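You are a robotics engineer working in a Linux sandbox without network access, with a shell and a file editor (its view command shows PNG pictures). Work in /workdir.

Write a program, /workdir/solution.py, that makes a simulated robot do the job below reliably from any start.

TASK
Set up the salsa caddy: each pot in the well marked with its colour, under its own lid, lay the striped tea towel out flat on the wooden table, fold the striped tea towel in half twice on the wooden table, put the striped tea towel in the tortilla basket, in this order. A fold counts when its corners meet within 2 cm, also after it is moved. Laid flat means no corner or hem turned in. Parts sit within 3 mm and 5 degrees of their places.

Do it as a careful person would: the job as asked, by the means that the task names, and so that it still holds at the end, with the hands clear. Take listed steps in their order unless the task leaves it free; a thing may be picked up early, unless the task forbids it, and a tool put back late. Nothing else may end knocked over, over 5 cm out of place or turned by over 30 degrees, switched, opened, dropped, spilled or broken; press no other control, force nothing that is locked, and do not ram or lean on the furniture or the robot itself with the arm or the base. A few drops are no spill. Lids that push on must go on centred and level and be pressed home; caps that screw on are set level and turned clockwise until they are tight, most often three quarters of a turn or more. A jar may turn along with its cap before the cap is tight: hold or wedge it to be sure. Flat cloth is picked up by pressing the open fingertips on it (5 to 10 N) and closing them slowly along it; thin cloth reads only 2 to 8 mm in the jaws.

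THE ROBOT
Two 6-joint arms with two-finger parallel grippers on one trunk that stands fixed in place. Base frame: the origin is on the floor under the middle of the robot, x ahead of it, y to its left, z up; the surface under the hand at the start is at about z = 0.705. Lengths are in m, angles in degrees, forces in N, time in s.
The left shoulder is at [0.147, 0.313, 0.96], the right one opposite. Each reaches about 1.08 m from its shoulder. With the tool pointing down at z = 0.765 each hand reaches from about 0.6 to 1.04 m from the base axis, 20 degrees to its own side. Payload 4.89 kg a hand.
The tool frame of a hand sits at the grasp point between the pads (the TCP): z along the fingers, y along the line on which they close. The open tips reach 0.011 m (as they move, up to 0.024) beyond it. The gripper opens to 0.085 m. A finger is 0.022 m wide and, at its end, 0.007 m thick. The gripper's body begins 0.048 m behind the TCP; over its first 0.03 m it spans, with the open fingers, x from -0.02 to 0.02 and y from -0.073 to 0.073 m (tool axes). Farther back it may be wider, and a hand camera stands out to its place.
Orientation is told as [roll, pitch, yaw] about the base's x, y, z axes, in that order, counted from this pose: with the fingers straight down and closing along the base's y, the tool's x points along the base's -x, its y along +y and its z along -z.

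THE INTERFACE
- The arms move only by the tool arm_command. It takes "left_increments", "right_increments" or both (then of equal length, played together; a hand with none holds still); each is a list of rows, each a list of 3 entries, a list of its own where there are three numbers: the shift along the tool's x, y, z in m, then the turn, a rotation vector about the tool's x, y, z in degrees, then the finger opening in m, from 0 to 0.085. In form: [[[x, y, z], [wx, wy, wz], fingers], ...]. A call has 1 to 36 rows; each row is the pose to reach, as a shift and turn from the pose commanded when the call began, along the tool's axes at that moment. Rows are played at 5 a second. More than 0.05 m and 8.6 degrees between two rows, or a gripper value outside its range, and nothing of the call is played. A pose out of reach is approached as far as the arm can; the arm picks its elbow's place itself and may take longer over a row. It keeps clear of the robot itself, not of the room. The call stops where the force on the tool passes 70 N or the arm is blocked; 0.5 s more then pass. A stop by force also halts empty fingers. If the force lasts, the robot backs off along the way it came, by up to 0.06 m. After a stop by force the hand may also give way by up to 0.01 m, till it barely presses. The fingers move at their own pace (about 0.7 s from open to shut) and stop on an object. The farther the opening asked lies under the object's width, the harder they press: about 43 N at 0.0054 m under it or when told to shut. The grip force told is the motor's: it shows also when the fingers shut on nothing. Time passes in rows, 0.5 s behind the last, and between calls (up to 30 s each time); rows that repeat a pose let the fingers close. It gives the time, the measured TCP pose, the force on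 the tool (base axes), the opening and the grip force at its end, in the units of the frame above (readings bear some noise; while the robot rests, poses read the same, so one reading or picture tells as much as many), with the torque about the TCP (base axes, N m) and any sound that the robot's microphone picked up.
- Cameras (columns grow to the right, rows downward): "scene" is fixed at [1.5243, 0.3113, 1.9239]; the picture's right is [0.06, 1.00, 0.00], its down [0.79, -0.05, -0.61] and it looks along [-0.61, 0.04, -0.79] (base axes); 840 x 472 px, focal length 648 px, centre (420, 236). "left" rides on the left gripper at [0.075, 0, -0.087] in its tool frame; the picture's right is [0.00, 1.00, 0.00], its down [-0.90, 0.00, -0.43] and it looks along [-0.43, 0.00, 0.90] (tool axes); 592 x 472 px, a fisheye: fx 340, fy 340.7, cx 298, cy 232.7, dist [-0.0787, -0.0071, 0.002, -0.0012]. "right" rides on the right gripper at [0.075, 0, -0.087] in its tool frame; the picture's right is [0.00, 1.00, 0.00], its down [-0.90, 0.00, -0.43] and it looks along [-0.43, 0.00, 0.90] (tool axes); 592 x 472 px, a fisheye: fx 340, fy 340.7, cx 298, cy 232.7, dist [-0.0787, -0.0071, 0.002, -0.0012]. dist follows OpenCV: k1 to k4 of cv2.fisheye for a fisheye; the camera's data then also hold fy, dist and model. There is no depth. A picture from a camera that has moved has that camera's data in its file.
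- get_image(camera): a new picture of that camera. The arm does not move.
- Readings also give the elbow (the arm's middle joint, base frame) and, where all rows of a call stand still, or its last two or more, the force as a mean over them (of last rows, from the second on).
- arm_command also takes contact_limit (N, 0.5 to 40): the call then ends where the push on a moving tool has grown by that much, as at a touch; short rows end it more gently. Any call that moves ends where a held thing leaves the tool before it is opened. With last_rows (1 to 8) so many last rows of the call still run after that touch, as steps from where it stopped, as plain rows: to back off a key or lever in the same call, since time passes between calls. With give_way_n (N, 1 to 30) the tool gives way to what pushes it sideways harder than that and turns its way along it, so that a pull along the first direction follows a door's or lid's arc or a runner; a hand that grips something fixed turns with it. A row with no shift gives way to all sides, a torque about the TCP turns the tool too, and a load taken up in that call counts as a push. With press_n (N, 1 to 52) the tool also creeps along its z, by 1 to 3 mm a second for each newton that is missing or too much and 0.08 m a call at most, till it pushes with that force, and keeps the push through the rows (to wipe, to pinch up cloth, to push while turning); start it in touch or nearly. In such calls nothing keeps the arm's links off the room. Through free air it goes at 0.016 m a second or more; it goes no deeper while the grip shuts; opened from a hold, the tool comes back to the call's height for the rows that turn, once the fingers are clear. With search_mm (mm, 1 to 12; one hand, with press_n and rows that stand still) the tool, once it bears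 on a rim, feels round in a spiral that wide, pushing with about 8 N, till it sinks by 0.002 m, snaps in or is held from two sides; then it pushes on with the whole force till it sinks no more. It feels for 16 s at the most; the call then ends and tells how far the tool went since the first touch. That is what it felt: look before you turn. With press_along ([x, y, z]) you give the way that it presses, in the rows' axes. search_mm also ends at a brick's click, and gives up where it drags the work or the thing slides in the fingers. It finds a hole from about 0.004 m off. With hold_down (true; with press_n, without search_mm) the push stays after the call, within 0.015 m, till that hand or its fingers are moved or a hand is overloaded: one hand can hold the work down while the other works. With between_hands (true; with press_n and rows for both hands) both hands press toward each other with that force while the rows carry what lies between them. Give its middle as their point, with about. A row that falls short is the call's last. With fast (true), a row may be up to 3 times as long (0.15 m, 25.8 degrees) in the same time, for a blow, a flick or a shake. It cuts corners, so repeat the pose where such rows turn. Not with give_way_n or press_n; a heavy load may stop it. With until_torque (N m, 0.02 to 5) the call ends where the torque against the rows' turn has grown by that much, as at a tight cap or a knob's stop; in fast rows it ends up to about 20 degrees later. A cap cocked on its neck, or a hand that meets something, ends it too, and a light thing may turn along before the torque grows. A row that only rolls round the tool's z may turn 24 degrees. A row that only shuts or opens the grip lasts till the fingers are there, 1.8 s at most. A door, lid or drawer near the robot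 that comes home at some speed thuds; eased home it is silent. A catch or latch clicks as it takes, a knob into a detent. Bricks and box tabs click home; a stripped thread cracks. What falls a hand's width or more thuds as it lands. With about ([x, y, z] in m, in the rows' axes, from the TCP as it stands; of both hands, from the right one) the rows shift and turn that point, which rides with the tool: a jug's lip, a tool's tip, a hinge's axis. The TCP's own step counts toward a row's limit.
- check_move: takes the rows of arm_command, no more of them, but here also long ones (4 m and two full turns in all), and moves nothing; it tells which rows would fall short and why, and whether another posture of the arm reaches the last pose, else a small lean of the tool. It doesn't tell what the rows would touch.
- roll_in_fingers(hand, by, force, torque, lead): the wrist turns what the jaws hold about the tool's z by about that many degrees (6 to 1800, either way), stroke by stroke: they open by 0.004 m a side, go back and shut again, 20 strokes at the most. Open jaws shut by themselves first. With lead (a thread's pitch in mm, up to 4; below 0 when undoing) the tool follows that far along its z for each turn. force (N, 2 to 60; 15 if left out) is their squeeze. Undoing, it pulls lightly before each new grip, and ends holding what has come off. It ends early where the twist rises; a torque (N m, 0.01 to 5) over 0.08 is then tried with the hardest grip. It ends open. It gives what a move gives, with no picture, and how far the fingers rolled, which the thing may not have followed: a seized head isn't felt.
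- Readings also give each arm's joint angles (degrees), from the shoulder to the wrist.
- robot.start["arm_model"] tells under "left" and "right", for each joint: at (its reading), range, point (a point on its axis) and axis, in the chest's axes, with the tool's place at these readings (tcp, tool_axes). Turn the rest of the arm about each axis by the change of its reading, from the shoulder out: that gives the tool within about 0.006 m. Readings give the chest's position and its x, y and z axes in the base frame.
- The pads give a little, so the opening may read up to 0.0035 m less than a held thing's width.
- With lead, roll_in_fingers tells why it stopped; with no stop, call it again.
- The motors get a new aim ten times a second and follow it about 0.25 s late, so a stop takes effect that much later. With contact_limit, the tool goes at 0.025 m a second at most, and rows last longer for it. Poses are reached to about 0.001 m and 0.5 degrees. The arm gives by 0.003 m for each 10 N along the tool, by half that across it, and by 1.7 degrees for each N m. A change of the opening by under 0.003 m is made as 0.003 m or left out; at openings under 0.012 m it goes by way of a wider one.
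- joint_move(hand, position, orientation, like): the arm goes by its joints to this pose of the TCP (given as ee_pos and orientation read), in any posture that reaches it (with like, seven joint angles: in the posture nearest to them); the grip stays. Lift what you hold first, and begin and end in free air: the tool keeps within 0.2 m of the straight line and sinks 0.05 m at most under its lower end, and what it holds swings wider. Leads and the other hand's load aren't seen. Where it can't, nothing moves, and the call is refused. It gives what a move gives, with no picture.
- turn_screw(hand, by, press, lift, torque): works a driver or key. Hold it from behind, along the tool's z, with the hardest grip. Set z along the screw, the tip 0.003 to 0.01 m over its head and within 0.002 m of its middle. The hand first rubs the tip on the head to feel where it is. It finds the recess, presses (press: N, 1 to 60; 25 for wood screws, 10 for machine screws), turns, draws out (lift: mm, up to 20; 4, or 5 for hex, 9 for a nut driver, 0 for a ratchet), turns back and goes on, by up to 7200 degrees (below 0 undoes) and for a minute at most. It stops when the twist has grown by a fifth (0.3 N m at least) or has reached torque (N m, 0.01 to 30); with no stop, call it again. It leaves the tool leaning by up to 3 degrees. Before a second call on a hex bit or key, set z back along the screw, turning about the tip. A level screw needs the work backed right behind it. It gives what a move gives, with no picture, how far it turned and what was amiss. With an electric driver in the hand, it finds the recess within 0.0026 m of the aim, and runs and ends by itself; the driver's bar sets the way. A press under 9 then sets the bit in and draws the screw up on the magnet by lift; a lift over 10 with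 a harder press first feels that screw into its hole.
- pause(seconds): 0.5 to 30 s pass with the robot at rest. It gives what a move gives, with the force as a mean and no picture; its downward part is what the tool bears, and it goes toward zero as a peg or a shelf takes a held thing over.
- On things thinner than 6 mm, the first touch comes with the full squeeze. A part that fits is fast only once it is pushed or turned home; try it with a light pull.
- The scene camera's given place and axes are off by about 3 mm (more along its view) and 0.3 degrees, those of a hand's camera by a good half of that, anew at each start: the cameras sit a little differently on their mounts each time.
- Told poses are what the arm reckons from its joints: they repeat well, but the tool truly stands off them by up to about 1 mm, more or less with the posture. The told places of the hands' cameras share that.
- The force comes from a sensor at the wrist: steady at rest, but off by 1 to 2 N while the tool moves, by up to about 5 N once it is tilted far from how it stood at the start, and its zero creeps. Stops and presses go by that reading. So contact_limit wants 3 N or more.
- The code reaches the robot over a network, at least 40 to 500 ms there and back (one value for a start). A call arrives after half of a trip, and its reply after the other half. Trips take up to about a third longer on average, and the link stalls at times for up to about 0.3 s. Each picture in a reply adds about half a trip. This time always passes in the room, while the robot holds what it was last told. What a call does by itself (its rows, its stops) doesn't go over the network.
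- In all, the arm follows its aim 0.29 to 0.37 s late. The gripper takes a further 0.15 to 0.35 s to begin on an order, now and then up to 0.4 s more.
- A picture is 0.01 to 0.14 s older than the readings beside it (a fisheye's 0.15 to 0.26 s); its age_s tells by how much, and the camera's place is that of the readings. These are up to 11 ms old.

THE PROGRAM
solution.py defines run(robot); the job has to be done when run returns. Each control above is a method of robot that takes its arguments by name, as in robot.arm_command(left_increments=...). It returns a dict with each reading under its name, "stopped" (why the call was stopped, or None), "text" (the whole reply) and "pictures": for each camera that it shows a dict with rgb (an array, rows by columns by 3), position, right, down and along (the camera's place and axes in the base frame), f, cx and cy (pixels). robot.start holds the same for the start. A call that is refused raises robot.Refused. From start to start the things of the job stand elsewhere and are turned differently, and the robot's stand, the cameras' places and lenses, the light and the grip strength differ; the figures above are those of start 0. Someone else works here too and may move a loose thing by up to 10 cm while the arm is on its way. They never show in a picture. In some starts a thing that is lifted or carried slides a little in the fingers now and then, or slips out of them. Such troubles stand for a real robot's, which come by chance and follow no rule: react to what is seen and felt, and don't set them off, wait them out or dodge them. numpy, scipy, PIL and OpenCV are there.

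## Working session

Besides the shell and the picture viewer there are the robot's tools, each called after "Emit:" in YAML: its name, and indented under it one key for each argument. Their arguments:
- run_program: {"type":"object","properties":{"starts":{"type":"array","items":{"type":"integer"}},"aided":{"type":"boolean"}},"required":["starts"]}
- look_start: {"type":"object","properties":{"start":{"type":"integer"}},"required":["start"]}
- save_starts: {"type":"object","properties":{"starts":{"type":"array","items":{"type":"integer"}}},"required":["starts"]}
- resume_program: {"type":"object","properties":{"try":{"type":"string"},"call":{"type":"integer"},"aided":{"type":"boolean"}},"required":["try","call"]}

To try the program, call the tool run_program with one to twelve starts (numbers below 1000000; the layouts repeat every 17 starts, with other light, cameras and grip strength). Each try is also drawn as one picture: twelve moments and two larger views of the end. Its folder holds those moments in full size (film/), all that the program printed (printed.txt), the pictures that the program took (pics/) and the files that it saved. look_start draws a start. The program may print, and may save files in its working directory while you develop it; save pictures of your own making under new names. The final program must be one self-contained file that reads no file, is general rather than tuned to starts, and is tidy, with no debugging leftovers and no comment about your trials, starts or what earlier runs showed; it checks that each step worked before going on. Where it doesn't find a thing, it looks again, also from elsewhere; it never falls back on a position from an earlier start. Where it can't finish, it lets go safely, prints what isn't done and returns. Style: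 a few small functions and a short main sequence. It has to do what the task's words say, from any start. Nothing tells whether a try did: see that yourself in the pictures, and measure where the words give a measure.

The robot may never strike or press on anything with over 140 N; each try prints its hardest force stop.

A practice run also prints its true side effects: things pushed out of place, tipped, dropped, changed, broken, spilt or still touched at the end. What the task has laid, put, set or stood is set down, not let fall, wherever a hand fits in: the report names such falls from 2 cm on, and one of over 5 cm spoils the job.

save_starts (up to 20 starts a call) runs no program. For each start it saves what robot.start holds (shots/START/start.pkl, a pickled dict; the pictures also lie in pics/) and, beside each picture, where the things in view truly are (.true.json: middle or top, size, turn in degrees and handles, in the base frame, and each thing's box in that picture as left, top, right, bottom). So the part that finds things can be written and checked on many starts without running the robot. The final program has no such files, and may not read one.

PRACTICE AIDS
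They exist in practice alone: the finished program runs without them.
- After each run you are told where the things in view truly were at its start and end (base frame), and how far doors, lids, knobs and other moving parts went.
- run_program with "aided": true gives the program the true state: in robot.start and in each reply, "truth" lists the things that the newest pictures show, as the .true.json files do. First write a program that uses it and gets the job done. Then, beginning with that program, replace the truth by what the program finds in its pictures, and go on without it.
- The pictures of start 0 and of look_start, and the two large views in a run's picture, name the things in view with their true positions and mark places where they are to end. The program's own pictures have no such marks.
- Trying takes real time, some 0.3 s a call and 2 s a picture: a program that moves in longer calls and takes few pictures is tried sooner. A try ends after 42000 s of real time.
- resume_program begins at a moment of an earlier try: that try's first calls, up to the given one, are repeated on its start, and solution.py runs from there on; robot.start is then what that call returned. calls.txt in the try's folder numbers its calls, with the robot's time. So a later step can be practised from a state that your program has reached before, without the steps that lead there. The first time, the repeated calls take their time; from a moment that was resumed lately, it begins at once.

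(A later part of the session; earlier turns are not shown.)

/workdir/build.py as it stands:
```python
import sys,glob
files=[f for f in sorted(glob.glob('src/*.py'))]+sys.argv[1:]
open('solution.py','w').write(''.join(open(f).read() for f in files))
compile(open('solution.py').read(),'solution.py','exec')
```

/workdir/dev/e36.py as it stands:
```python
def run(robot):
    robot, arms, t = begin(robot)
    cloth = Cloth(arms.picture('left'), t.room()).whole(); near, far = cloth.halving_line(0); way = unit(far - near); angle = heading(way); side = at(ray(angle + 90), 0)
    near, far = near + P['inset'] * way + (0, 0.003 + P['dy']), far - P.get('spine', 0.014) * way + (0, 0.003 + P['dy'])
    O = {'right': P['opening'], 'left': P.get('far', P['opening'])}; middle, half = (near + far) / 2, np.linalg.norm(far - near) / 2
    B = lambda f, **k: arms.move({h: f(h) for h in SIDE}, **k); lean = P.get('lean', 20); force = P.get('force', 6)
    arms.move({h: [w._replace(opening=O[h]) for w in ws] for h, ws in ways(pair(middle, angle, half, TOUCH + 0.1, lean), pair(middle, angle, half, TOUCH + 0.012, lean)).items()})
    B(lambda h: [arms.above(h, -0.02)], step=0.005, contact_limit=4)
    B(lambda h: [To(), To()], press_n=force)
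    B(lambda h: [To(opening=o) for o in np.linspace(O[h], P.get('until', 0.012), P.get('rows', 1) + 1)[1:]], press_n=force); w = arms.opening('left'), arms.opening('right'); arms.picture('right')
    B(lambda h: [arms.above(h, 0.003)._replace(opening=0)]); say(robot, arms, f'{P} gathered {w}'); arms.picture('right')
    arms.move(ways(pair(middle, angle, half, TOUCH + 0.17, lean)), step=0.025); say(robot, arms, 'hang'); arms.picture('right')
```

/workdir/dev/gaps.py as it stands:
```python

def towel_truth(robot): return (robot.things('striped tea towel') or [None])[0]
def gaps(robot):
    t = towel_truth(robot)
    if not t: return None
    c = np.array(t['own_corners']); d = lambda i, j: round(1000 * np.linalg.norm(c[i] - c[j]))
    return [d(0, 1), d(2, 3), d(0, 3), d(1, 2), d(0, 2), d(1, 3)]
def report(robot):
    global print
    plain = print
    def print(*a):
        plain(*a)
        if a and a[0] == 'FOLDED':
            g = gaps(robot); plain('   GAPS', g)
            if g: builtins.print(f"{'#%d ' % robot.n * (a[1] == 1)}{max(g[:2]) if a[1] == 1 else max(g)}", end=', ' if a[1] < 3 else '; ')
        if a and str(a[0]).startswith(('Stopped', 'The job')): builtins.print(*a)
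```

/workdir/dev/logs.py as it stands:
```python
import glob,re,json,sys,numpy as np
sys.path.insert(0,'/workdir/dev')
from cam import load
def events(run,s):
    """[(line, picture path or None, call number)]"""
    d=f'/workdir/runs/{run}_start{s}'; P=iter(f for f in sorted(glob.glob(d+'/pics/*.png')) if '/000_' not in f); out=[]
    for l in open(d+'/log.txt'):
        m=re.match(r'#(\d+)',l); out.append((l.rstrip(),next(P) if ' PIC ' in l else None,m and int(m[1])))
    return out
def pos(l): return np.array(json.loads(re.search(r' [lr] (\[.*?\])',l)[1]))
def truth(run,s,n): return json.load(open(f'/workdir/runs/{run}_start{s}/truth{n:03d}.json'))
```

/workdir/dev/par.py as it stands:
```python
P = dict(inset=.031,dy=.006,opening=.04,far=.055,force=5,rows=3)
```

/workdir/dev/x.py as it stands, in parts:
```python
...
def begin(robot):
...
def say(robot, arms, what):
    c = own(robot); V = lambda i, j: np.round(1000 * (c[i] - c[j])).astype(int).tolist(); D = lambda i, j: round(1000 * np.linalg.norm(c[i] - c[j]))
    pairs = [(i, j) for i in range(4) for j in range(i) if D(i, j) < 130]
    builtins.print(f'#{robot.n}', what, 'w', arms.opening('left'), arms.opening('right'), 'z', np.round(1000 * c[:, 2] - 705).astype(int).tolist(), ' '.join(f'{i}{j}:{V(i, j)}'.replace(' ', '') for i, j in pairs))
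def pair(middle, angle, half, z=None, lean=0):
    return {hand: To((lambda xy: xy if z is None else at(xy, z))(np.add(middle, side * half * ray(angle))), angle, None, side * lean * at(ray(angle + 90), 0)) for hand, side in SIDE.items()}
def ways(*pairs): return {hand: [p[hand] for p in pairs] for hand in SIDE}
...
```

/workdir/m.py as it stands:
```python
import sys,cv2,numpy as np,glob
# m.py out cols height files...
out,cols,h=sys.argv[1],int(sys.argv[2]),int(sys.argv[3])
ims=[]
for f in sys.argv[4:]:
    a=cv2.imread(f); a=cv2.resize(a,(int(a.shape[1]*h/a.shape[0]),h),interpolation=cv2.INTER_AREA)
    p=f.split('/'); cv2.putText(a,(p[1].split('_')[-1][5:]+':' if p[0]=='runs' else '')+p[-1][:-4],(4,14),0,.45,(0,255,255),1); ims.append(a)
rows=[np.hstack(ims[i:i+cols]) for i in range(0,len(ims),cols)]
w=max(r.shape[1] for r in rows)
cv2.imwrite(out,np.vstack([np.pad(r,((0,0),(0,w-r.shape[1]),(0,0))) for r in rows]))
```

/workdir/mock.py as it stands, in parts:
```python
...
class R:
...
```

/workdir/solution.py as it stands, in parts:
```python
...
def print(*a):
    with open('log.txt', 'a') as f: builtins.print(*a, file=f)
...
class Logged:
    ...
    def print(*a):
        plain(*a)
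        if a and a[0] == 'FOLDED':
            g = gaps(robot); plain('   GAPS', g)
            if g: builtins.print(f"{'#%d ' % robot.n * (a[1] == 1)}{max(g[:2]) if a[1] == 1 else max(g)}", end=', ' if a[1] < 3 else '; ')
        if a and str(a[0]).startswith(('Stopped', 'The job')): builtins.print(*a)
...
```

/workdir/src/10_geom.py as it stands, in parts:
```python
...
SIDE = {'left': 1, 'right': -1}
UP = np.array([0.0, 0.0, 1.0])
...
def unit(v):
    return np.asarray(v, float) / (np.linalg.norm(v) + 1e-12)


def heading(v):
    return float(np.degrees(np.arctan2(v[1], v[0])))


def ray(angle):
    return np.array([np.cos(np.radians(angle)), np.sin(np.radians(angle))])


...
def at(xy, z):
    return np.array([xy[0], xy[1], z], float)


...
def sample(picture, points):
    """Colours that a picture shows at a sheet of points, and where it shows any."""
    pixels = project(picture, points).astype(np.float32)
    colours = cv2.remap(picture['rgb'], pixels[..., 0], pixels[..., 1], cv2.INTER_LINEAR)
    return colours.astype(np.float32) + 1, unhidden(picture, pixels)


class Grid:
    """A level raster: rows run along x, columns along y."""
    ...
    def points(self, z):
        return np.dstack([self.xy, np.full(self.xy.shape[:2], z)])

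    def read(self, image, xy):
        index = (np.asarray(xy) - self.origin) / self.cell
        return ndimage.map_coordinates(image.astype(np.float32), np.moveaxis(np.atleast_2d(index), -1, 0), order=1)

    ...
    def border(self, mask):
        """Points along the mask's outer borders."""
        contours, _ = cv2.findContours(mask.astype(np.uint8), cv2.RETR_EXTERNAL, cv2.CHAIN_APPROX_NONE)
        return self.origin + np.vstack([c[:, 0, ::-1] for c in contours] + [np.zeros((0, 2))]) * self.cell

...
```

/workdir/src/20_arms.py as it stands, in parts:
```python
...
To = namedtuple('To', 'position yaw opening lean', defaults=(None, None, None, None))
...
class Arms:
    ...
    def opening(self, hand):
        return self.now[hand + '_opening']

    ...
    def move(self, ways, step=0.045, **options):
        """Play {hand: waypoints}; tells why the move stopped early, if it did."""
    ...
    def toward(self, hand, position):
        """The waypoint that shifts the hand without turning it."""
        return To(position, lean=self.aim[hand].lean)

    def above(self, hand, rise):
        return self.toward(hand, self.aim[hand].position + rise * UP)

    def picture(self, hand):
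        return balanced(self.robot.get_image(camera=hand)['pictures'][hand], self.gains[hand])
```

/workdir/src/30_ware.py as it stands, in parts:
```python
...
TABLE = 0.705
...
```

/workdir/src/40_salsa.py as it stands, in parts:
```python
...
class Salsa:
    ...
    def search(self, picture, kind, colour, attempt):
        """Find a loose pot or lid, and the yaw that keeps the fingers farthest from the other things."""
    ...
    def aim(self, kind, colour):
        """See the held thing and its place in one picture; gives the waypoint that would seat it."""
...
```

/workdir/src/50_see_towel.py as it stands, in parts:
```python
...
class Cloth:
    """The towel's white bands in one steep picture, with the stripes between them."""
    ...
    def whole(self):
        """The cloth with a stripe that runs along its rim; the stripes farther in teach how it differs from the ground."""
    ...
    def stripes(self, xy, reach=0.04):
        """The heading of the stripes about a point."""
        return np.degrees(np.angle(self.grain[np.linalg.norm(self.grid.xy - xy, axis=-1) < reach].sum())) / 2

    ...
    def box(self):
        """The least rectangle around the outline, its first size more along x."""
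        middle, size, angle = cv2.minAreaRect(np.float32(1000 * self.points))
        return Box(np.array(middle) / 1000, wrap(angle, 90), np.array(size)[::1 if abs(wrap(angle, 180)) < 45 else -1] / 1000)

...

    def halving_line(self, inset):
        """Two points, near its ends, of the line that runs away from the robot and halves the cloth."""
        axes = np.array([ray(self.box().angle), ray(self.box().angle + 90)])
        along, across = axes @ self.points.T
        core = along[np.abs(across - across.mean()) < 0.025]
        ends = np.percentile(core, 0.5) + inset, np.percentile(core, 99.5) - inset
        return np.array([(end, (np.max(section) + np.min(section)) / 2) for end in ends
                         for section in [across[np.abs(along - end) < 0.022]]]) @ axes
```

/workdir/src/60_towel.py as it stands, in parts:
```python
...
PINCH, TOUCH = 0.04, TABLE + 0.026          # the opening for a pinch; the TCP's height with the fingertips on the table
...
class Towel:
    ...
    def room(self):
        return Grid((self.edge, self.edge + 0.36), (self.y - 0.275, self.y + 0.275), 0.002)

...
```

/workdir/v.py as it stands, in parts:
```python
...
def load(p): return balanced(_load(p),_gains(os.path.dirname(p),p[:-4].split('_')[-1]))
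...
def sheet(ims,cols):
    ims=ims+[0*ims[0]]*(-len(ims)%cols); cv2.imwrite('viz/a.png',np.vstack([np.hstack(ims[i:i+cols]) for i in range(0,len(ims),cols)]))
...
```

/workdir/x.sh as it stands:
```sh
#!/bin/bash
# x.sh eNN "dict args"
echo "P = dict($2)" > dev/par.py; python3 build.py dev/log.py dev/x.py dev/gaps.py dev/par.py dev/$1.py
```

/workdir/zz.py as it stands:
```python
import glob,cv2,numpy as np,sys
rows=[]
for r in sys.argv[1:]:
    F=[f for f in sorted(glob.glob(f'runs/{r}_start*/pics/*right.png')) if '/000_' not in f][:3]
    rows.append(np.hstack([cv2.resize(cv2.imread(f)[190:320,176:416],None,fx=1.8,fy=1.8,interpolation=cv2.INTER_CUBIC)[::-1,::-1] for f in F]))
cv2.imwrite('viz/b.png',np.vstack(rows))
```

```bash
cd /workdir; cp src/60_towel.py dev/old60c.py; cp src/50_see_towel.py dev/old50c.py
python3 - <<'EOF'
p='src/50_see_towel.py'; s=open(p).read()
old=s[s.index("    def halving_line(self, inset):"):]
new='''    def halving_line(self, insets=(0, 0)):
        """Two points, near its ends, of the line that runs away from the robot and halves the cloth."""
        axes = np.array([ray(self.box().angle), ray(self.box().angle + 90)])
        along, across = axes @ self.points.T
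        core = along[np.abs(across - across.mean()) < 0.025]
        ends = np.percentile(core, 0.5) + insets[0], np.percentile(core, 99.5) - insets[1]
        return np.array([(end, (np.max(section) + np.min(section)) / 2) for end in ends
                         for section in [across[np.abs(along - end) < 0.022]]]) @ axes

    def onto_stripe_edge(self, point):
        """The nearest place on the edge of a stripe."""
        angle, offsets = self.stripes(point), np.linspace(-0.008, 0.008, 33)
        across = point + offsets[:, None] * ray(angle + 90)
        steepness = self.grid.read(np.abs(self.grain), across[:, None] + np.linspace(-0.01, 0.01, 7)[:, None] * ray(angle)).mean(1)
        return across[np.argmax(steepness * (1 - (offsets / 0.01) ** 2))]
'''
open(p,'w').write(s.replace(old,new))
EOF
cat > t27.py <<'EOF'
import sys; a=sys.argv[1:]; sys.argv=sys.argv[:1]
exec(open('v.py').read().split("if __name__")[0].split("def marked")[0])
ims=[]
for f in a:
    p=load(f); x,y,_=p['position']; g=Grid((x-.15,x+.25),(y-.25,y+.25),.002); c=Cloth(p,g).whole()
    L=c.halving_line((.031,.014)); S=[c.onto_stripe_edge(q) for q in L]; print_(f,np.round(p['position'],3),np.round(c.box().size,3),np.round(1000*L,1).tolist(),np.round(1000*(S-L),1).tolist())
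    g2=Grid((x-.12,x+.2),(y-.2,y+.2),.001); im=np.ascontiguousarray(np.uint8((sample(p,g2.points(TABLE+.002))[0]-1).clip(0,255))[...,::-1]); px=lambda q:tuple(int(round(a)) for a in ((np.array(q[:2])-g2.origin)/g2.cell)[::-1])
    for q in c.grid.border(c.mask): cv2.circle(im,px(q),0,(255,0,0))
    for q in L: cv2.circle(im,px(q),2,(0,0,0),-1)
    for q in S: cv2.circle(im,px(q),2,(0,200,0),-1)
    ims.append(im[:320,:400])
sheet(ims,3)
EOF
ls runs/020_start39/pics runs/039_start39/pics; python3 t27.py runs/036_start39/pics/095_left.png runs/036_start39/pics/097_left.png runs/039_start39/pics/*left.png
```

```text
runs/020_start39/pics:
094_left.json
094_left.png

runs/039_start39/pics:
100_left.json
100_left.png
101_left.json
101_left.png
107_right.json
107_right.png
109_right.json
109_right.png
111_right.json
111_right.png
runs/036_start39/pics/095_left.png [0.44  0.12  1.248] [0.221 0.318] [[414.6, 116.9], [585.4, 114.8]] [[0.1, 3.0], [-0.0, 1.0]]
runs/036_start39/pics/097_left.png [0.438 0.112 1.092] [0.223 0.318] [[415.0, 118.8], [586.6, 115.9]] [[0.1, 1.5], [0.0, 0.0]]
runs/039_start39/pics/100_left.png [0.438 0.112 1.092] [0.221 0.318] [[414.7, 118.9], [586.3, 116.9]] [[0.1, 1.5], [0.0, -1.0]]
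runs/039_start39/pics/101_left.png [0.438 0.112 1.092] [0.223 0.318] [[414.8, 118.9], [587.2, 116.0]] [[0.1, 1.5], [0.0, 0.0]]
```

```bash
cd /workdir; sed -i 's/cloth.halving_line(0)/cloth.halving_line()/' dev/e36.py src/60_towel.py; ./x.sh e36 "inset=.031,dy=-.006,opening=.035,far=.04,force=5,rows=3"
```

```text
(no output)
```

Emit:
resume_program:
  try: "036_start39"
  call: 74
  aided: true

```text
start 39: the program ran to its end; ended at 165 s after 10 calls; force stops 0; side effects: taco towel is still touched; picture: runs/044_start39/film.png
truly, at the start (base frame, m): salsa pot middle [0.668, 0.537, 0.738], turned 88.0 degrees; salsa lid middle [0.574, 0.394, 0.726], turned -50.0 degrees; salsa pot middle [0.686, 0.415, 0.738], turned -78.0 degrees; salsa lid middle [0.568, 0.658, 0.726], turned 167.0 degrees; salsa pot middle [0.668, 0.665, 0.736], turned 127.0 degrees; salsa lid middle [0.57, 0.539, 0.728], turned -133.0 degrees; striped tea towel middle [0.519, 0.18, 0.73], its own corners [[0.504, 0.141, 0.706], [0.494, 0.3, 0.706], [0.535, 0.242, 0.706], [0.531, 0.019, 0.706]], 22% lying open; wooden table top [0.686, -0.136, 0.705], turned 0.0 degrees; tortilla basket top [0.79, 0.19, 0.709], turned -87.0 degrees; salsa caddy middle [0.467, 0.52, 0.717], turned -90.0 degrees; salsa pot board middle [0.635, 0.531, 0.709], turned -87.0 degrees; coffee mill crank middle [0.69, -0.337, 0.903], turned to 0.0 degrees (shut 0.0, open 360.0); tortilla basket middle [0.79, 0.19, 0.725], turned -87.0 degrees
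truly, at the end (base frame, m): salsa pot middle [0.668, 0.537, 0.738], turned 88.0 degrees; salsa lid middle [0.574, 0.394, 0.726], turned -50.0 degrees; salsa pot middle [0.686, 0.415, 0.738], turned -78.0 degrees; salsa lid middle [0.568, 0.658, 0.726], turned 167.0 degrees; salsa pot middle [0.668, 0.665, 0.736], turned 127.0 degrees; salsa lid middle [0.57, 0.539, 0.728], turned -133.0 degrees; striped tea towel middle [0.507, 0.116, 0.792], its own corners [[0.444, 0.078, 0.706], [0.394, 0.118, 0.74], [0.388, 0.118, 0.735], [0.488, 0.189, 0.707]], 12% lying open; wooden table top [0.686, -0.136, 0.705], turned 0.0 degrees; tortilla basket top [0.824, 0.185, 0.709], turned -90.0 degrees; tortilla basket middle [0.824, 0.185, 0.725], turned -90.0 degrees; coffee pad middle [0.8, -0.175, 0.723], turned 0.0 degrees; coffee pad middle [0.8, -0.175, 0.711], turned 0.0 degrees; coffee mill middle [0.69, -0.27, 0.788], turned -90.0 degrees; coffee mill drawer middle [0.668, -0.27, 0.737], slid to 0.0 (shut 0.0, open 0.075); teal gym shorts middle [0.47, -0.283, 0.74], its own corners (two of the hem, then the upper outer ends) [[0.519, -0.294, 0.706], [0.514, -0.177, 0.706], [0.403, -0.164, 0.71], [0.38, -0.312, 0.707]], the middle of its top edge [0.449, -0.206, 0.706], 18% lying open; salsa caddy middle [0.467, 0.52, 0.717], turned -90.0 degrees
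truly, parts that move: coffee mill crank turns from 0 (shut) to 360 (open) degrees: 0 at the start, 0 to 0 on the way, 0 at the end; coffee mill drawer slides from 0 (shut) to 75 (open) mm: 0 at the start, 0 to 0 on the way, 0 at the end
#7 {'inset': 0.031, 'dy': -0.006, 'opening': 0.035, 'far': 0.04, 'force': 5, 'rows': 3} gathered (0.0112, 0.0093) w 0.0032 0.0019 z [1, 3, 5, 1] 10:[-1,5,2] 32:[7,2,-4]
#9 hang w 0.0032 0.0019 z [1, 34, 30, 2] 10:[-50,40,33] 20:[-57,44,29] 21:[-7,4,-4] 30:[44,111,1] 31:[94,71,-32] 32:[101,67,-28]
```

```bash
cd /workdir; python3 zz.py 039 042 043 044; cat runs/044_start39/log.txt | cut -c1-200
```

```text
#1 PIC left
   TOWEL [[0.385,-0.037,0.706],[0.383,-0.033,0.708],[0.387,0.281,0.708],[0.39,0.278,0.706]] open 0.49 top 0.716
#2 t=155/9 l [0.5869,0.1142,0.7437] o=[0.3,19.9,-0.7] F=[0.0,0.1,-0.1] w=0.04 g=0.1  
#2 t=155/9 r [0.4148,0.1155,0.7434] o=[0.0,-20.0,-1.1] F=[0.0,0.2,1.6] w=0.0349 g=0.2  
#3 t=156/20 l [0.5869,0.114,0.7323] o=[0.3,19.8,-0.6] F=[-0.4,0.1,-0.4] w=0.04 g=0.2 {'contact_limit': 4} stopped in row 5 (right hand): the force on the tool changed by as much as was asked; the comm
#3 t=156/20 r [0.4154,0.1158,0.7325] o=[0.0,-20.0,-1.1] F=[-0.1,-0.1,2.6] w=0.0349 g=0.4 {'contact_limit': 4} stopped in row 5 (right hand): the force on the tool changed by as much as was asked; the 
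#4 t=158/29 l [0.5861,0.1137,0.7308] o=[0.2,19.7,-0.7] F=[0.4,0.3,4.9] w=0.04 g=0.9 {'press_n': 5} 
#4 t=158/29 r [0.4152,0.1157,0.7324] o=[0.0,-20.1,-1.1] F=[0.6,-0.2,4.5] w=0.0349 g=0.1 {'press_n': 5} 
#5 t=160/52 l [0.5867,0.1132,0.7323] o=[0.1,19.9,-0.7] F=[-0.5,0.7,5.4] w=0.0112 g=0.8 {'press_n': 5} 
#5 t=160/52 r [0.4152,0.1157,0.7328] o=[-0.1,-20.2,-1.0] F=[-0.5,-0.4,6.4] w=0.0093 g=1.1 {'press_n': 5} 
   TOWEL [[0.389,-0.03,0.706],[0.387,-0.027,0.708],[0.396,0.28,0.708],[0.398,0.277,0.706]] open 0.48 top 0.723
#6 PIC right
#7 t=162/77 l [0.586,0.114,0.7335] o=[0.0,20.0,-0.7] F=[-0.2,0.3,1.1] w=0.0032 g=33.7  
#7 t=162/77 r [0.4149,0.1159,0.7338] o=[-0.1,-20.2,-1.0] F=[0.5,0.5,1.0] w=0.0019 g=10.0  
   TOWEL [[0.389,-0.03,0.706],[0.388,-0.025,0.708],[0.394,0.274,0.71],[0.401,0.276,0.706]] open 0.47 top 0.723
#8 PIC right
#9 t=164/108 l [0.5858,0.1139,0.8999] o=[0.0,20.0,-0.7] F=[-0.3,0.6,-1.0] w=0.0032 g=33.7  
#9 t=164/108 r [0.415,0.1146,0.9013] o=[-0.1,-19.8,-0.9] F=[0.2,0.9,0.5] w=0.0019 g=10.1  
   TOWEL [[0.444,0.078,0.706],[0.394,0.118,0.739],[0.387,0.122,0.735],[0.488,0.189,0.707]] open 0.12 top 0.889
#10 PIC right
   TOWEL [[0.444,0.078,0.706],[0.395,0.111,0.739],[0.391,0.111,0.736],[0.488,0.189,0.707]] open 0.12 top 0.889
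```

View /workdir/viz/b.png

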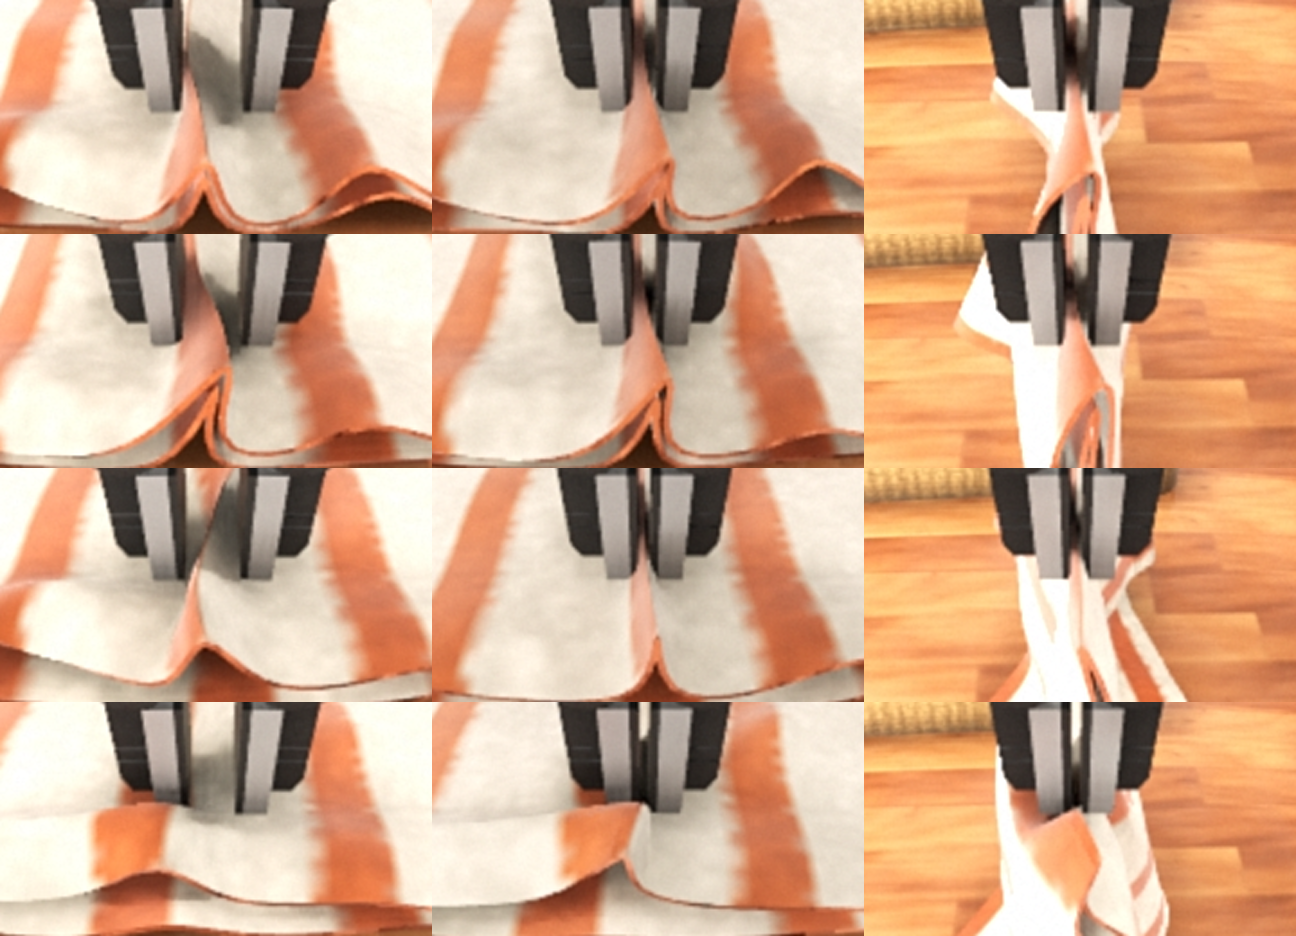

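```bash
cd /workdir; python3 - <<'EOF'
import glob,cv2,numpy as np
rows=[]
for r in ['038','040','041']:
    F=[f for f in sorted(glob.glob(f'runs/{r}_start*/pics/*right.png')) if '/000_' not in f][:2]
    print(F)
    rows.append(np.hstack([cv2.resize(cv2.imread(f)[190:310,206:386],None,fx=3.4,fy=3.4,interpolation=cv2.INTER_CUBIC)[::-1,::-1] for f in F]))
cv2.imwrite('viz/b.png',np.vstack(rows))
EOF
cat runs/038_start39/printed.txt runs/040_start39/printed.txt runs/041_start39/printed.txt runs/037_start39/printed.txt| cut -c1-220; tail -12 runs/038_start39/solution.py | cut -c1-260
```

```text
['runs/038_start39/pics/109_right.png', 'runs/038_start39/pics/111_right.png']
['runs/040_start39/pics/107_right.png', 'runs/040_start39/pics/109_right.png']
['runs/041_start39/pics/107_right.png', 'runs/041_start39/pics/109_right.png']
#7 pinched w 0.0035 0.0099 z [1, 3, 3, 1] 10:[-4,8,2] 32:[3,-2,-2]
#9 tent w 0.0035 0.0099 z [1, 3, 3, 1] 10:[-7,12,2] 32:[3,-3,-2]
#11 open w 0.0035 0.0451 z [1, 3, 5, 1] 10:[-7,11,2] 32:[3,0,-4]
#13 down w 0.0035 0.0451 z [1, 3, 5, 1] 10:[-7,11,2] 32:[3,0,-4]
#15 shut w 0.0035 0.0 z [1, 3, 5, 1] 10:[-7,11,2] 32:[3,0,-4]
Traceback (most recent call last):
  File "solution.py", line 1237, in run
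    t.carry(ways(*[P(middle + (back - middle) * k / 4, angle + (90 - angle) * k / 4, high) for k in range(5)], P(back, 90, TOUCH + 0.07)), 0.025); say(robot, arms, 'beyond')
    ~~~~~~~^^^^^^^^^^^^^^^^^^^^^^^^^^^^^^^^^^^^^^^^^^^^^^^^^^^^^^^^^^^^^^^^^^^^^^^^^^^^^^^^^^^^^^^^^^^^^^^^^^^^^^^^^^^^^^^^^^^^^^^^^^^^^^^^^^^^^^
  File "solution.py", line 866, in carry
    raise Lost
<run_path>.Lost
#7 {'inset': 0.031, 'dy': -0.003, 'opening': 0.062} gathered (0.0109, 0.0134) w 0.0032 0.0109 z [1, 3, 3, 1] 10:[-1,3,2] 32:[3,-2,-2]
#9 hang w 0.0032 0.0109 z [1, 43, 25, 1] 10:[-67,10,42] 20:[-59,25,24] 21:[8,15,-18] 30:[18,91,0] 31:[85,81,-42] 32:[77,66,-24]
#7 {'inset': 0.031, 'dy': 0.003, 'opening': 0.075, 'force': 4} gathered (0.0122, 0.0109) w 0.0048 0.0048 z [1, 3, 3, 1] 10:[-2,4,2] 32:[12,11,-2]
#9 hang w 0.0048 0.0038 z [42, 47, 57, 44] 10:[0,-6,5] 20:[-10,2,15] 21:[-10,8,10] 30:[2,2,2] 31:[2,8,-3] 32:[12,0,-13]
[0.384, 0.119] [0.6, 0.117] [0.386, 0.122, 0.707]
#7 spine w 0.0048 0.0851 z [1, 3, 3, 1] 10:[-1,4,2] 32:[2,-4,-2]
#10 h0.06 w 0.0048 0.0851 z [1, 3, 3, 1] 10:[-2,4,2] 32:[3,-3,-2]
#12 h0.09 w 0.0048 0.0851 z [1, 3, 3, 1] 10:[-2,3,2] 32:[2,-4,-2]
#14 h0.12 w 0.0048 0.0851 z [1, 3, 3, 1] 10:[-2,3,2] 32:[1,-4,-2]
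    t.pinch(pair(middle, angle, half, lean=20), opening=0.05); say(robot, arms, 'pinched'); arms.picture('right')
    t.carry(ways(pair(middle, angle, half, TOUCH + 0.05, 20)), 0.01); say(robot, arms, 'tent'); arms.picture('right')
    R(To(opening=0.045)); say(robot, arms, 'open'); arms.picture('right')
    R(arms.above('right', -0.025), step=0.01); say(robot, arms, 'down'); arms.picture('right')
    R(To(opening=0)); say(robot, arms, 'shut'); arms.picture('right')
    R(arms.above('right', 0.012)); arms.picture('right')
    high = TOUCH + WIDE / 2 + 0.035; back = np.array([0.3, t.y]); 
    def P(xy, a, z): 
        p = pair(xy, a, half, z, 20); p['right'] = p['right']._replace(position=p['right'].position - 0.013 * UP); return p
    t.carry(ways(*[P(middle + (back - middle) * k / 4, angle + (90 - angle) * k / 4, high) for k in range(5)], P(back, 90, TOUCH + 0.07)), 0.025); say(robot, arms, 'beyond')
    draw(robot, t, half, 0.21, 20, 20)
    t.look()
```

View /workdir/viz/b.png

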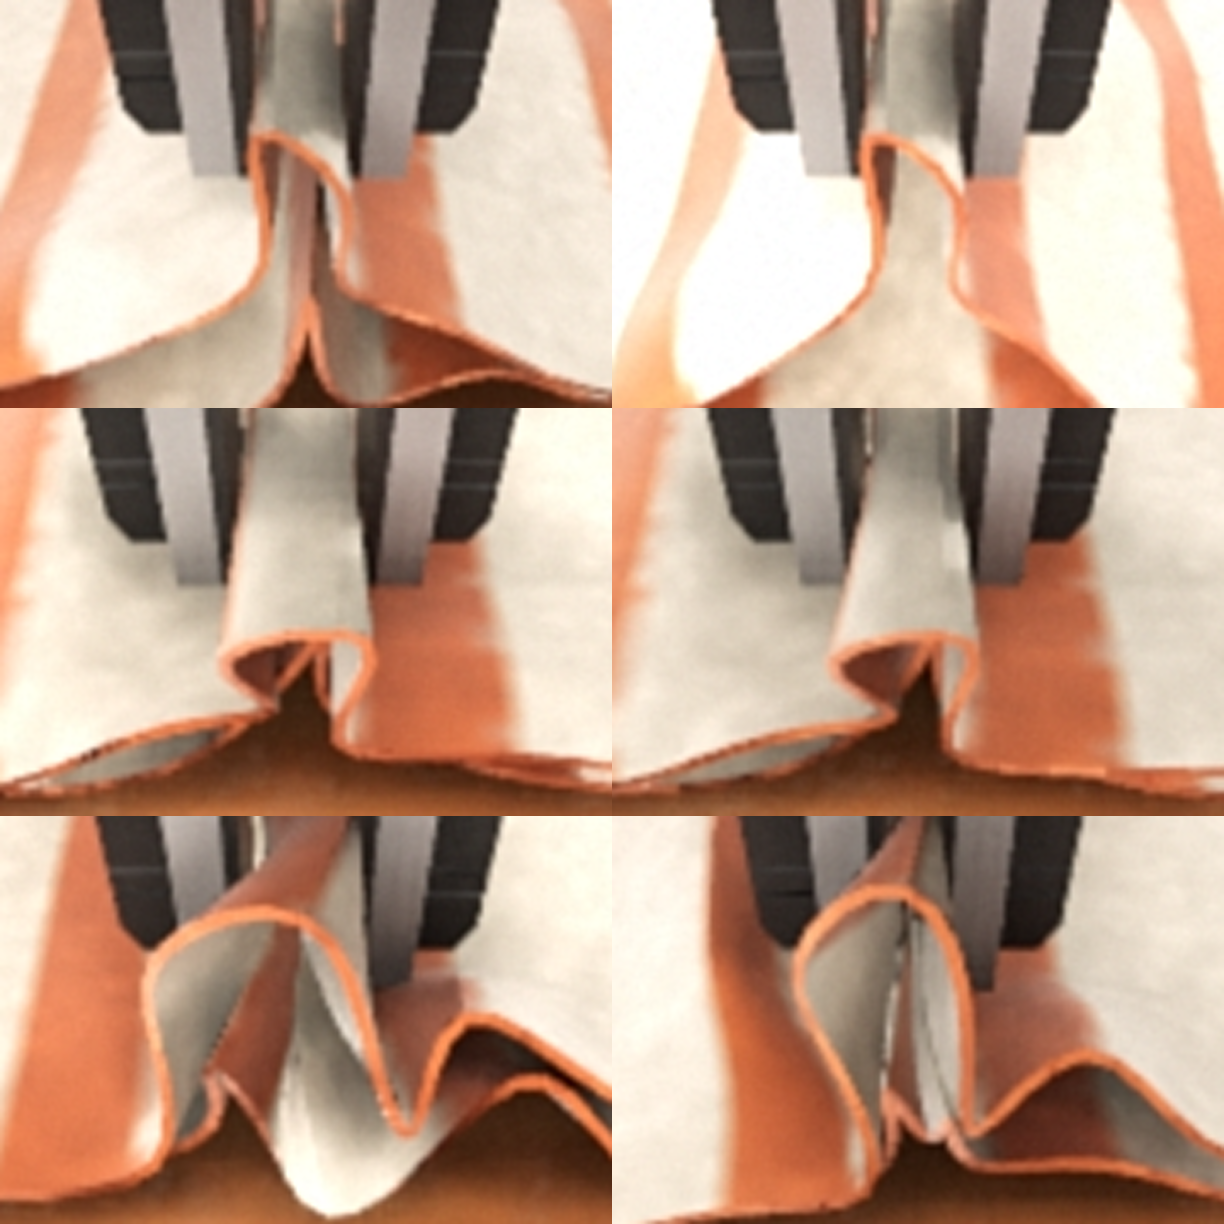

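```bash
cd /workdir; ls runs/037_start39/pics/*.png; tail -9 runs/037_start39/solution.py | cut -c1-300; python3 m.py viz/b.png 2 472 runs/037_start39/pics/*right.png; grep -v TOWEL runs/040_start39/log.txt | cut -c1-120 | tail -8; grep TOWEL runs/037_start39/log.txt
```

```text
runs/037_start39/pics/099_left.png
runs/037_start39/pics/100_left.png
runs/037_start39/pics/110_right.png
runs/037_start39/pics/112_right.png
runs/037_start39/pics/114_right.png
runs/037_start39/pics/117_right.png
runs/037_start39/pics/118_scene.png
    robot, arms, t = begin(robot); report(robot)
    cloth = Cloth(arms.picture('left'), t.room()).whole(); near, far = cloth.halving_line(0); way = unit(far - near); angle = heading(way); side = at(ray(angle + 90), 0)
    c = own(robot); builtins.print(r3(near), r3(far), r3(c.mean(0)))
    L = lambda *w, **k: arms.move({'left': list(w)}, **k); R = lambda *w, **k: arms.move({'right': list(w)}, **k)
    t.pinch({'left': To(far - 0.014 * way, angle, None, 20 * side)}, opening=0.05); say(robot, arms, 'spine')
    R(To(at(near, TOUCH + 0.15), angle, OPEN, -20 * side), To(at(near + 0.0 * way, TOUCH + 0.07), angle, OPEN, -20 * side)); arms.picture('right')
    for h in (0.06, 0.09, 0.12):
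        L(arms.toward('left', at(far - 0.014 * way, TOUCH + h)), step=0.01); say(robot, arms, f'h{h}'); arms.picture('right')
    robot.get_image(camera='scene')
#5 t=162/58 r [0.4139,0.119,0.7328] o=[0.2,-20.2,-0.9] F=[1.0,-1.4,7.7] w=0.0134 g=5.9 {'press_n': 6} 
#6 PIC right
#7 t=164/74 l [0.5879,0.1168,0.733] o=[0.4,19.7,-0.6] F=[-0.3,0.6,0.1] w=0.0032 g=5.4  
#7 t=164/74 r [0.4137,0.1191,0.7332] o=[0.1,-20.2,-0.8] F=[0.5,0.5,0.9] w=0.0109 g=31.6  
#8 PIC right
#9 t=166/95 l [0.5869,0.1166,0.9006] o=[0.0,20.3,-0.7] F=[0.0,0.8,-0.9] w=0.0032 g=6.2  
#9 t=166/95 r [0.4151,0.1184,0.8998] o=[0.0,-19.7,-0.8] F=[0.7,0.5,0.8] w=0.0109 g=31.8  
#10 PIC right
   TOWEL [[0.385,-0.037,0.706],[0.383,-0.033,0.708],[0.387,0.281,0.708],[0.39,0.278,0.706]] open 0.49 top 0.716
   TOWEL [[0.395,-0.037,0.706],[0.393,-0.033,0.708],[0.399,0.28,0.708],[0.401,0.277,0.706]] open 0.48 top 0.725
   TOWEL [[0.406,-0.038,0.706],[0.404,-0.034,0.708],[0.402,0.279,0.708],[0.404,0.275,0.706]] open 0.47 top 0.728
   TOWEL [[0.405,-0.038,0.706],[0.404,-0.034,0.708],[0.404,0.278,0.708],[0.406,0.274,0.706]] open 0.47 top 0.753
   TOWEL [[0.415,-0.035,0.706],[0.413,-0.031,0.708],[0.416,0.272,0.708],[0.419,0.269,0.706]] open 0.44 top 0.781
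   TOWEL [[0.436,-0.026,0.706],[0.434,-0.023,0.708],[0.433,0.262,0.708],[0.435,0.258,0.706]] open 0.38 top 0.81
   TOWEL [[0.436,-0.026,0.706],[0.434,-0.023,0.708],[0.433,0.262,0.708],[0.435,0.258,0.706]] open 0.38 top 0.811
   TOWEL [[0.456,-0.011,0.706],[0.454,-0.008,0.708],[0.456,0.245,0.708],[0.457,0.241,0.706]] open 0.3 top 0.841
```

View /workdir/viz/b.png

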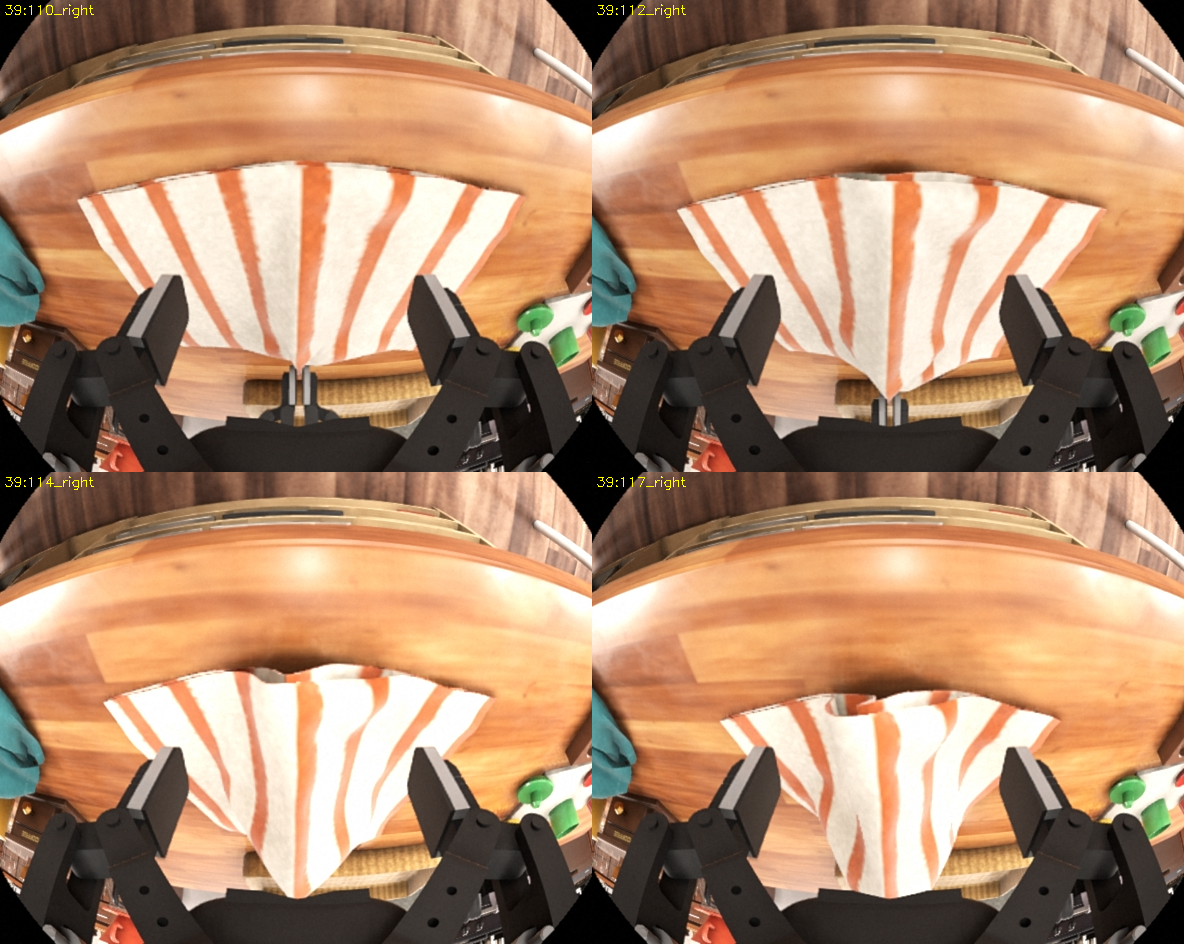

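```bash
cd /workdir; python3 - <<'EOF'
import re,glob,numpy as np
W=[]
for f in glob.glob('runs/017_start*/log.txt')+glob.glob('runs/013_start*/log.txt'):
    L=[l for l in open(f) if l.startswith('#') and ' w=' in l]
    last={}
    for l in L:
        h=l.split()[2]; w=float(re.search(r'w=([-\d.]+)',l)[1]); 
        if last.get(h) and 'press' not in l and 'contact' not in l: W.append(w)
        last[h]='press_n' in l and .008<w<.016
W=np.array(W); print(len(W)); print(dict(zip(*np.unique(np.round(W*1000).astype(int),return_counts=True))))
EOF
cat > dev/e37.py <<'EOF'
def run(robot):
    robot, arms, t = begin(robot)
    cloth = Cloth(arms.picture('left'), t.room()).whole(); near, far = cloth.halving_line(); way = unit(far - near); angle = heading(way); side = at(ray(angle + 90), 0)
    near, far = near + P['inset'] * way + (0, 0.003 + P['dy']), far - P.get('spine', 0.014) * way + (0, 0.003 + P.get('dyf', P['dy']))
    O = {'right': P['opening'], 'left': P.get('far', P['opening'])}; middle, half = (near + far) / 2, np.linalg.norm(far - near) / 2; angle = heading(far - near)
    B = lambda f, **k: arms.move({h: f(h) for h in SIDE}, **k); lean = P.get('lean', 20); force = P.get('force', 6); R = lambda *w, **k: arms.move({'right': list(w)}, **k)
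    arms.move({h: [w._replace(opening=O[h]) for w in ws] for h, ws in ways(pair(middle, angle, half, TOUCH + 0.1, lean), pair(middle, angle, half, TOUCH + 0.012, lean)).items()})
    B(lambda h: [arms.above(h, -0.02)], step=0.005, contact_limit=4)
    B(lambda h: [To(), To()], press_n=force)
    B(lambda h: [To(opening=o) for o in np.linspace(O[h], 0.012, P.get('rows', 1) + 1)[1:]], press_n=force)
    B(lambda h: [arms.above(h, 0.003)._replace(opening=0)]); say(robot, arms, f'{P}'); arms.picture('right')
    for wide, shift in P['again']:
        if 0.003 < arms.opening('right') < 0.007: break
        R(To(), To(), press_n=force)
        R(To(opening=wide), press_n=force); arms.picture('right')
        R(arms.above('right', 0.005), arms.toward('right', arms.aim['right'].position + shift * side + 0.005 * UP))
        if shift: R(To(), To(), To(), press_n=force); R(To(opening=0.012), press_n=force); R(arms.above('right', 0.003)._replace(opening=0))
        else: R(To(opening=0))
        say(robot, arms, f'{wide} {shift}'); arms.picture('right')
    arms.move(ways(pair(middle, angle, half, TOUCH + 0.17, lean)), step=0.025); say(robot, arms, 'hang'); arms.picture('right')
EOF
./x.sh e37 "inset=.031,dy=-.003,opening=.062,far=.055,force=5,rows=3,again=[(.028,0),(.05,.005)]"; python3 mock.py 0 | tail -3
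```

```text
324
{np.int64(0): np.int64(11), np.int64(1): np.int64(1), np.int64(2): np.int64(60), np.int64(3): np.int64(141), np.int64(4): np.int64(71), np.int64(5): np.int64(9), np.int64(6): np.int64(12), np.int64(7): np.int64(9), np.int64(8): np.int64(5), np.int64(10): np.int64(4), np.int64(11): np.int64(1)}
#20 0.05 0.005 w 0.002 0.002 z [1, 1, 1, 1] 20:[53,106,0] 21:[69,-40,0]
#22 hang w 0.002 0.002 z [1, 1, 1, 1] 20:[53,106,0] 21:[69,-40,0]
ok, t 17
```

Emit:
resume_program:
  try: "036_start39"
  call: 74
  aided: true

```text
start 39: the program ran to its end; ended at 167 s after 9 calls; force stops 0; side effects: taco towel is still touched; picture: runs/045_start39/film.png
truly, at the start (base frame, m): salsa pot middle [0.668, 0.537, 0.738], turned 88.0 degrees; salsa lid middle [0.574, 0.394, 0.726], turned -50.0 degrees; salsa pot middle [0.686, 0.415, 0.738], turned -78.0 degrees; salsa lid middle [0.568, 0.658, 0.726], turned 167.0 degrees; salsa pot middle [0.668, 0.665, 0.736], turned 127.0 degrees; salsa lid middle [0.57, 0.539, 0.728], turned -133.0 degrees; striped tea towel middle [0.519, 0.18, 0.73], its own corners [[0.504, 0.141, 0.706], [0.494, 0.3, 0.706], [0.535, 0.242, 0.706], [0.531, 0.019, 0.706]], 22% lying open; wooden table top [0.686, -0.136, 0.705], turned 0.0 degrees; tortilla basket top [0.79, 0.19, 0.709], turned -87.0 degrees; salsa caddy middle [0.467, 0.52, 0.717], turned -90.0 degrees; salsa pot board middle [0.635, 0.531, 0.709], turned -87.0 degrees; coffee mill crank middle [0.69, -0.337, 0.903], turned to 0.0 degrees (shut 0.0, open 360.0); tortilla basket middle [0.79, 0.19, 0.725], turned -87.0 degrees
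truly, at the end (base frame, m): salsa pot middle [0.668, 0.537, 0.738], turned 88.0 degrees; salsa lid middle [0.574, 0.394, 0.726], turned -50.0 degrees; salsa pot middle [0.686, 0.415, 0.738], turned -78.0 degrees; salsa lid middle [0.568, 0.658, 0.726], turned 167.0 degrees; salsa pot middle [0.668, 0.665, 0.736], turned 127.0 degrees; salsa lid middle [0.57, 0.539, 0.728], turned -133.0 degrees; striped tea towel middle [0.489, 0.118, 0.814], its own corners [[0.397, 0.114, 0.731], [0.386, 0.108, 0.752], [0.383, 0.127, 0.744], [0.391, 0.118, 0.736]], 7% lying open; wooden table top [0.686, -0.136, 0.705], turned 0.0 degrees; tortilla basket top [0.824, 0.185, 0.709], turned -90.0 degrees; tortilla basket middle [0.824, 0.185, 0.725], turned -90.0 degrees; coffee pad middle [0.8, -0.175, 0.723], turned 0.0 degrees; coffee pad middle [0.8, -0.175, 0.711], turned 0.0 degrees; coffee mill middle [0.69, -0.27, 0.788], turned -90.0 degrees; coffee mill drawer middle [0.668, -0.27, 0.737], slid to 0.0 (shut 0.0, open 0.075); teal gym shorts middle [0.47, -0.283, 0.74], its own corners (two of the hem, then the upper outer ends) [[0.519, -0.294, 0.706], [0.514, -0.177, 0.706], [0.403, -0.164, 0.71], [0.38, -0.312, 0.707]], the middle of its top edge [0.449, -0.206, 0.706], 18% lying open; salsa caddy middle [0.467, 0.52, 0.717], turned -90.0 degrees
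truly, parts that move: coffee mill crank turns from 0 (shut) to 360 (open) degrees: 0 at the start, 0 to 0 on the way, 0 at the end; coffee mill drawer slides from 0 (shut) to 75 (open) mm: 0 at the start, 0 to 0 on the way, 0 at the end
#6 {'inset': 0.031, 'dy': -0.003, 'opening': 0.062, 'far': 0.055, 'force': 5, 'rows': 3, 'again': [(0.028, 0), (0.05, 0.005)]} w 0.0035 0.0032 z [1, 3, 3, 1] 10:[-3,10,2] 32:[7,3,-2]
#8 hang w 0.0035 0.0032 z [26, 47, 38, 30] 10:[-12,-5,21] 20:[-15,10,12] 21:[-3,15,-9] 30:[-6,4,4] 31:[6,9,-17] 32:[9,-6,-8]
```

```bash
cd /workdir; cat > zz.py <<'EOF'
import glob,cv2,numpy as np,sys
ims=[]
for r in sys.argv[1:]:
    for f in [f for f in sorted(glob.glob(f'runs/{r}_start*/pics/*right.png')) if '/000_' not in f]:
        im=np.ascontiguousarray(cv2.resize(cv2.imread(f)[190:315,196:396],None,fx=1.7,fy=1.7,interpolation=cv2.INTER_CUBIC)[::-1,::-1]); cv2.putText(im,r+' '+f[-13:-10],(2,12),0,.4,(255,0,0)); ims.append(im)
n=min(len(ims),4); ims+=[0*ims[0]]*(-len(ims)%n)
cv2.imwrite('viz/b.png',np.vstack([np.hstack(ims[i:i+n]) for i in range(0,len(ims),n)]))
EOF
python3 zz.py 045
```

```text
(no output)
```

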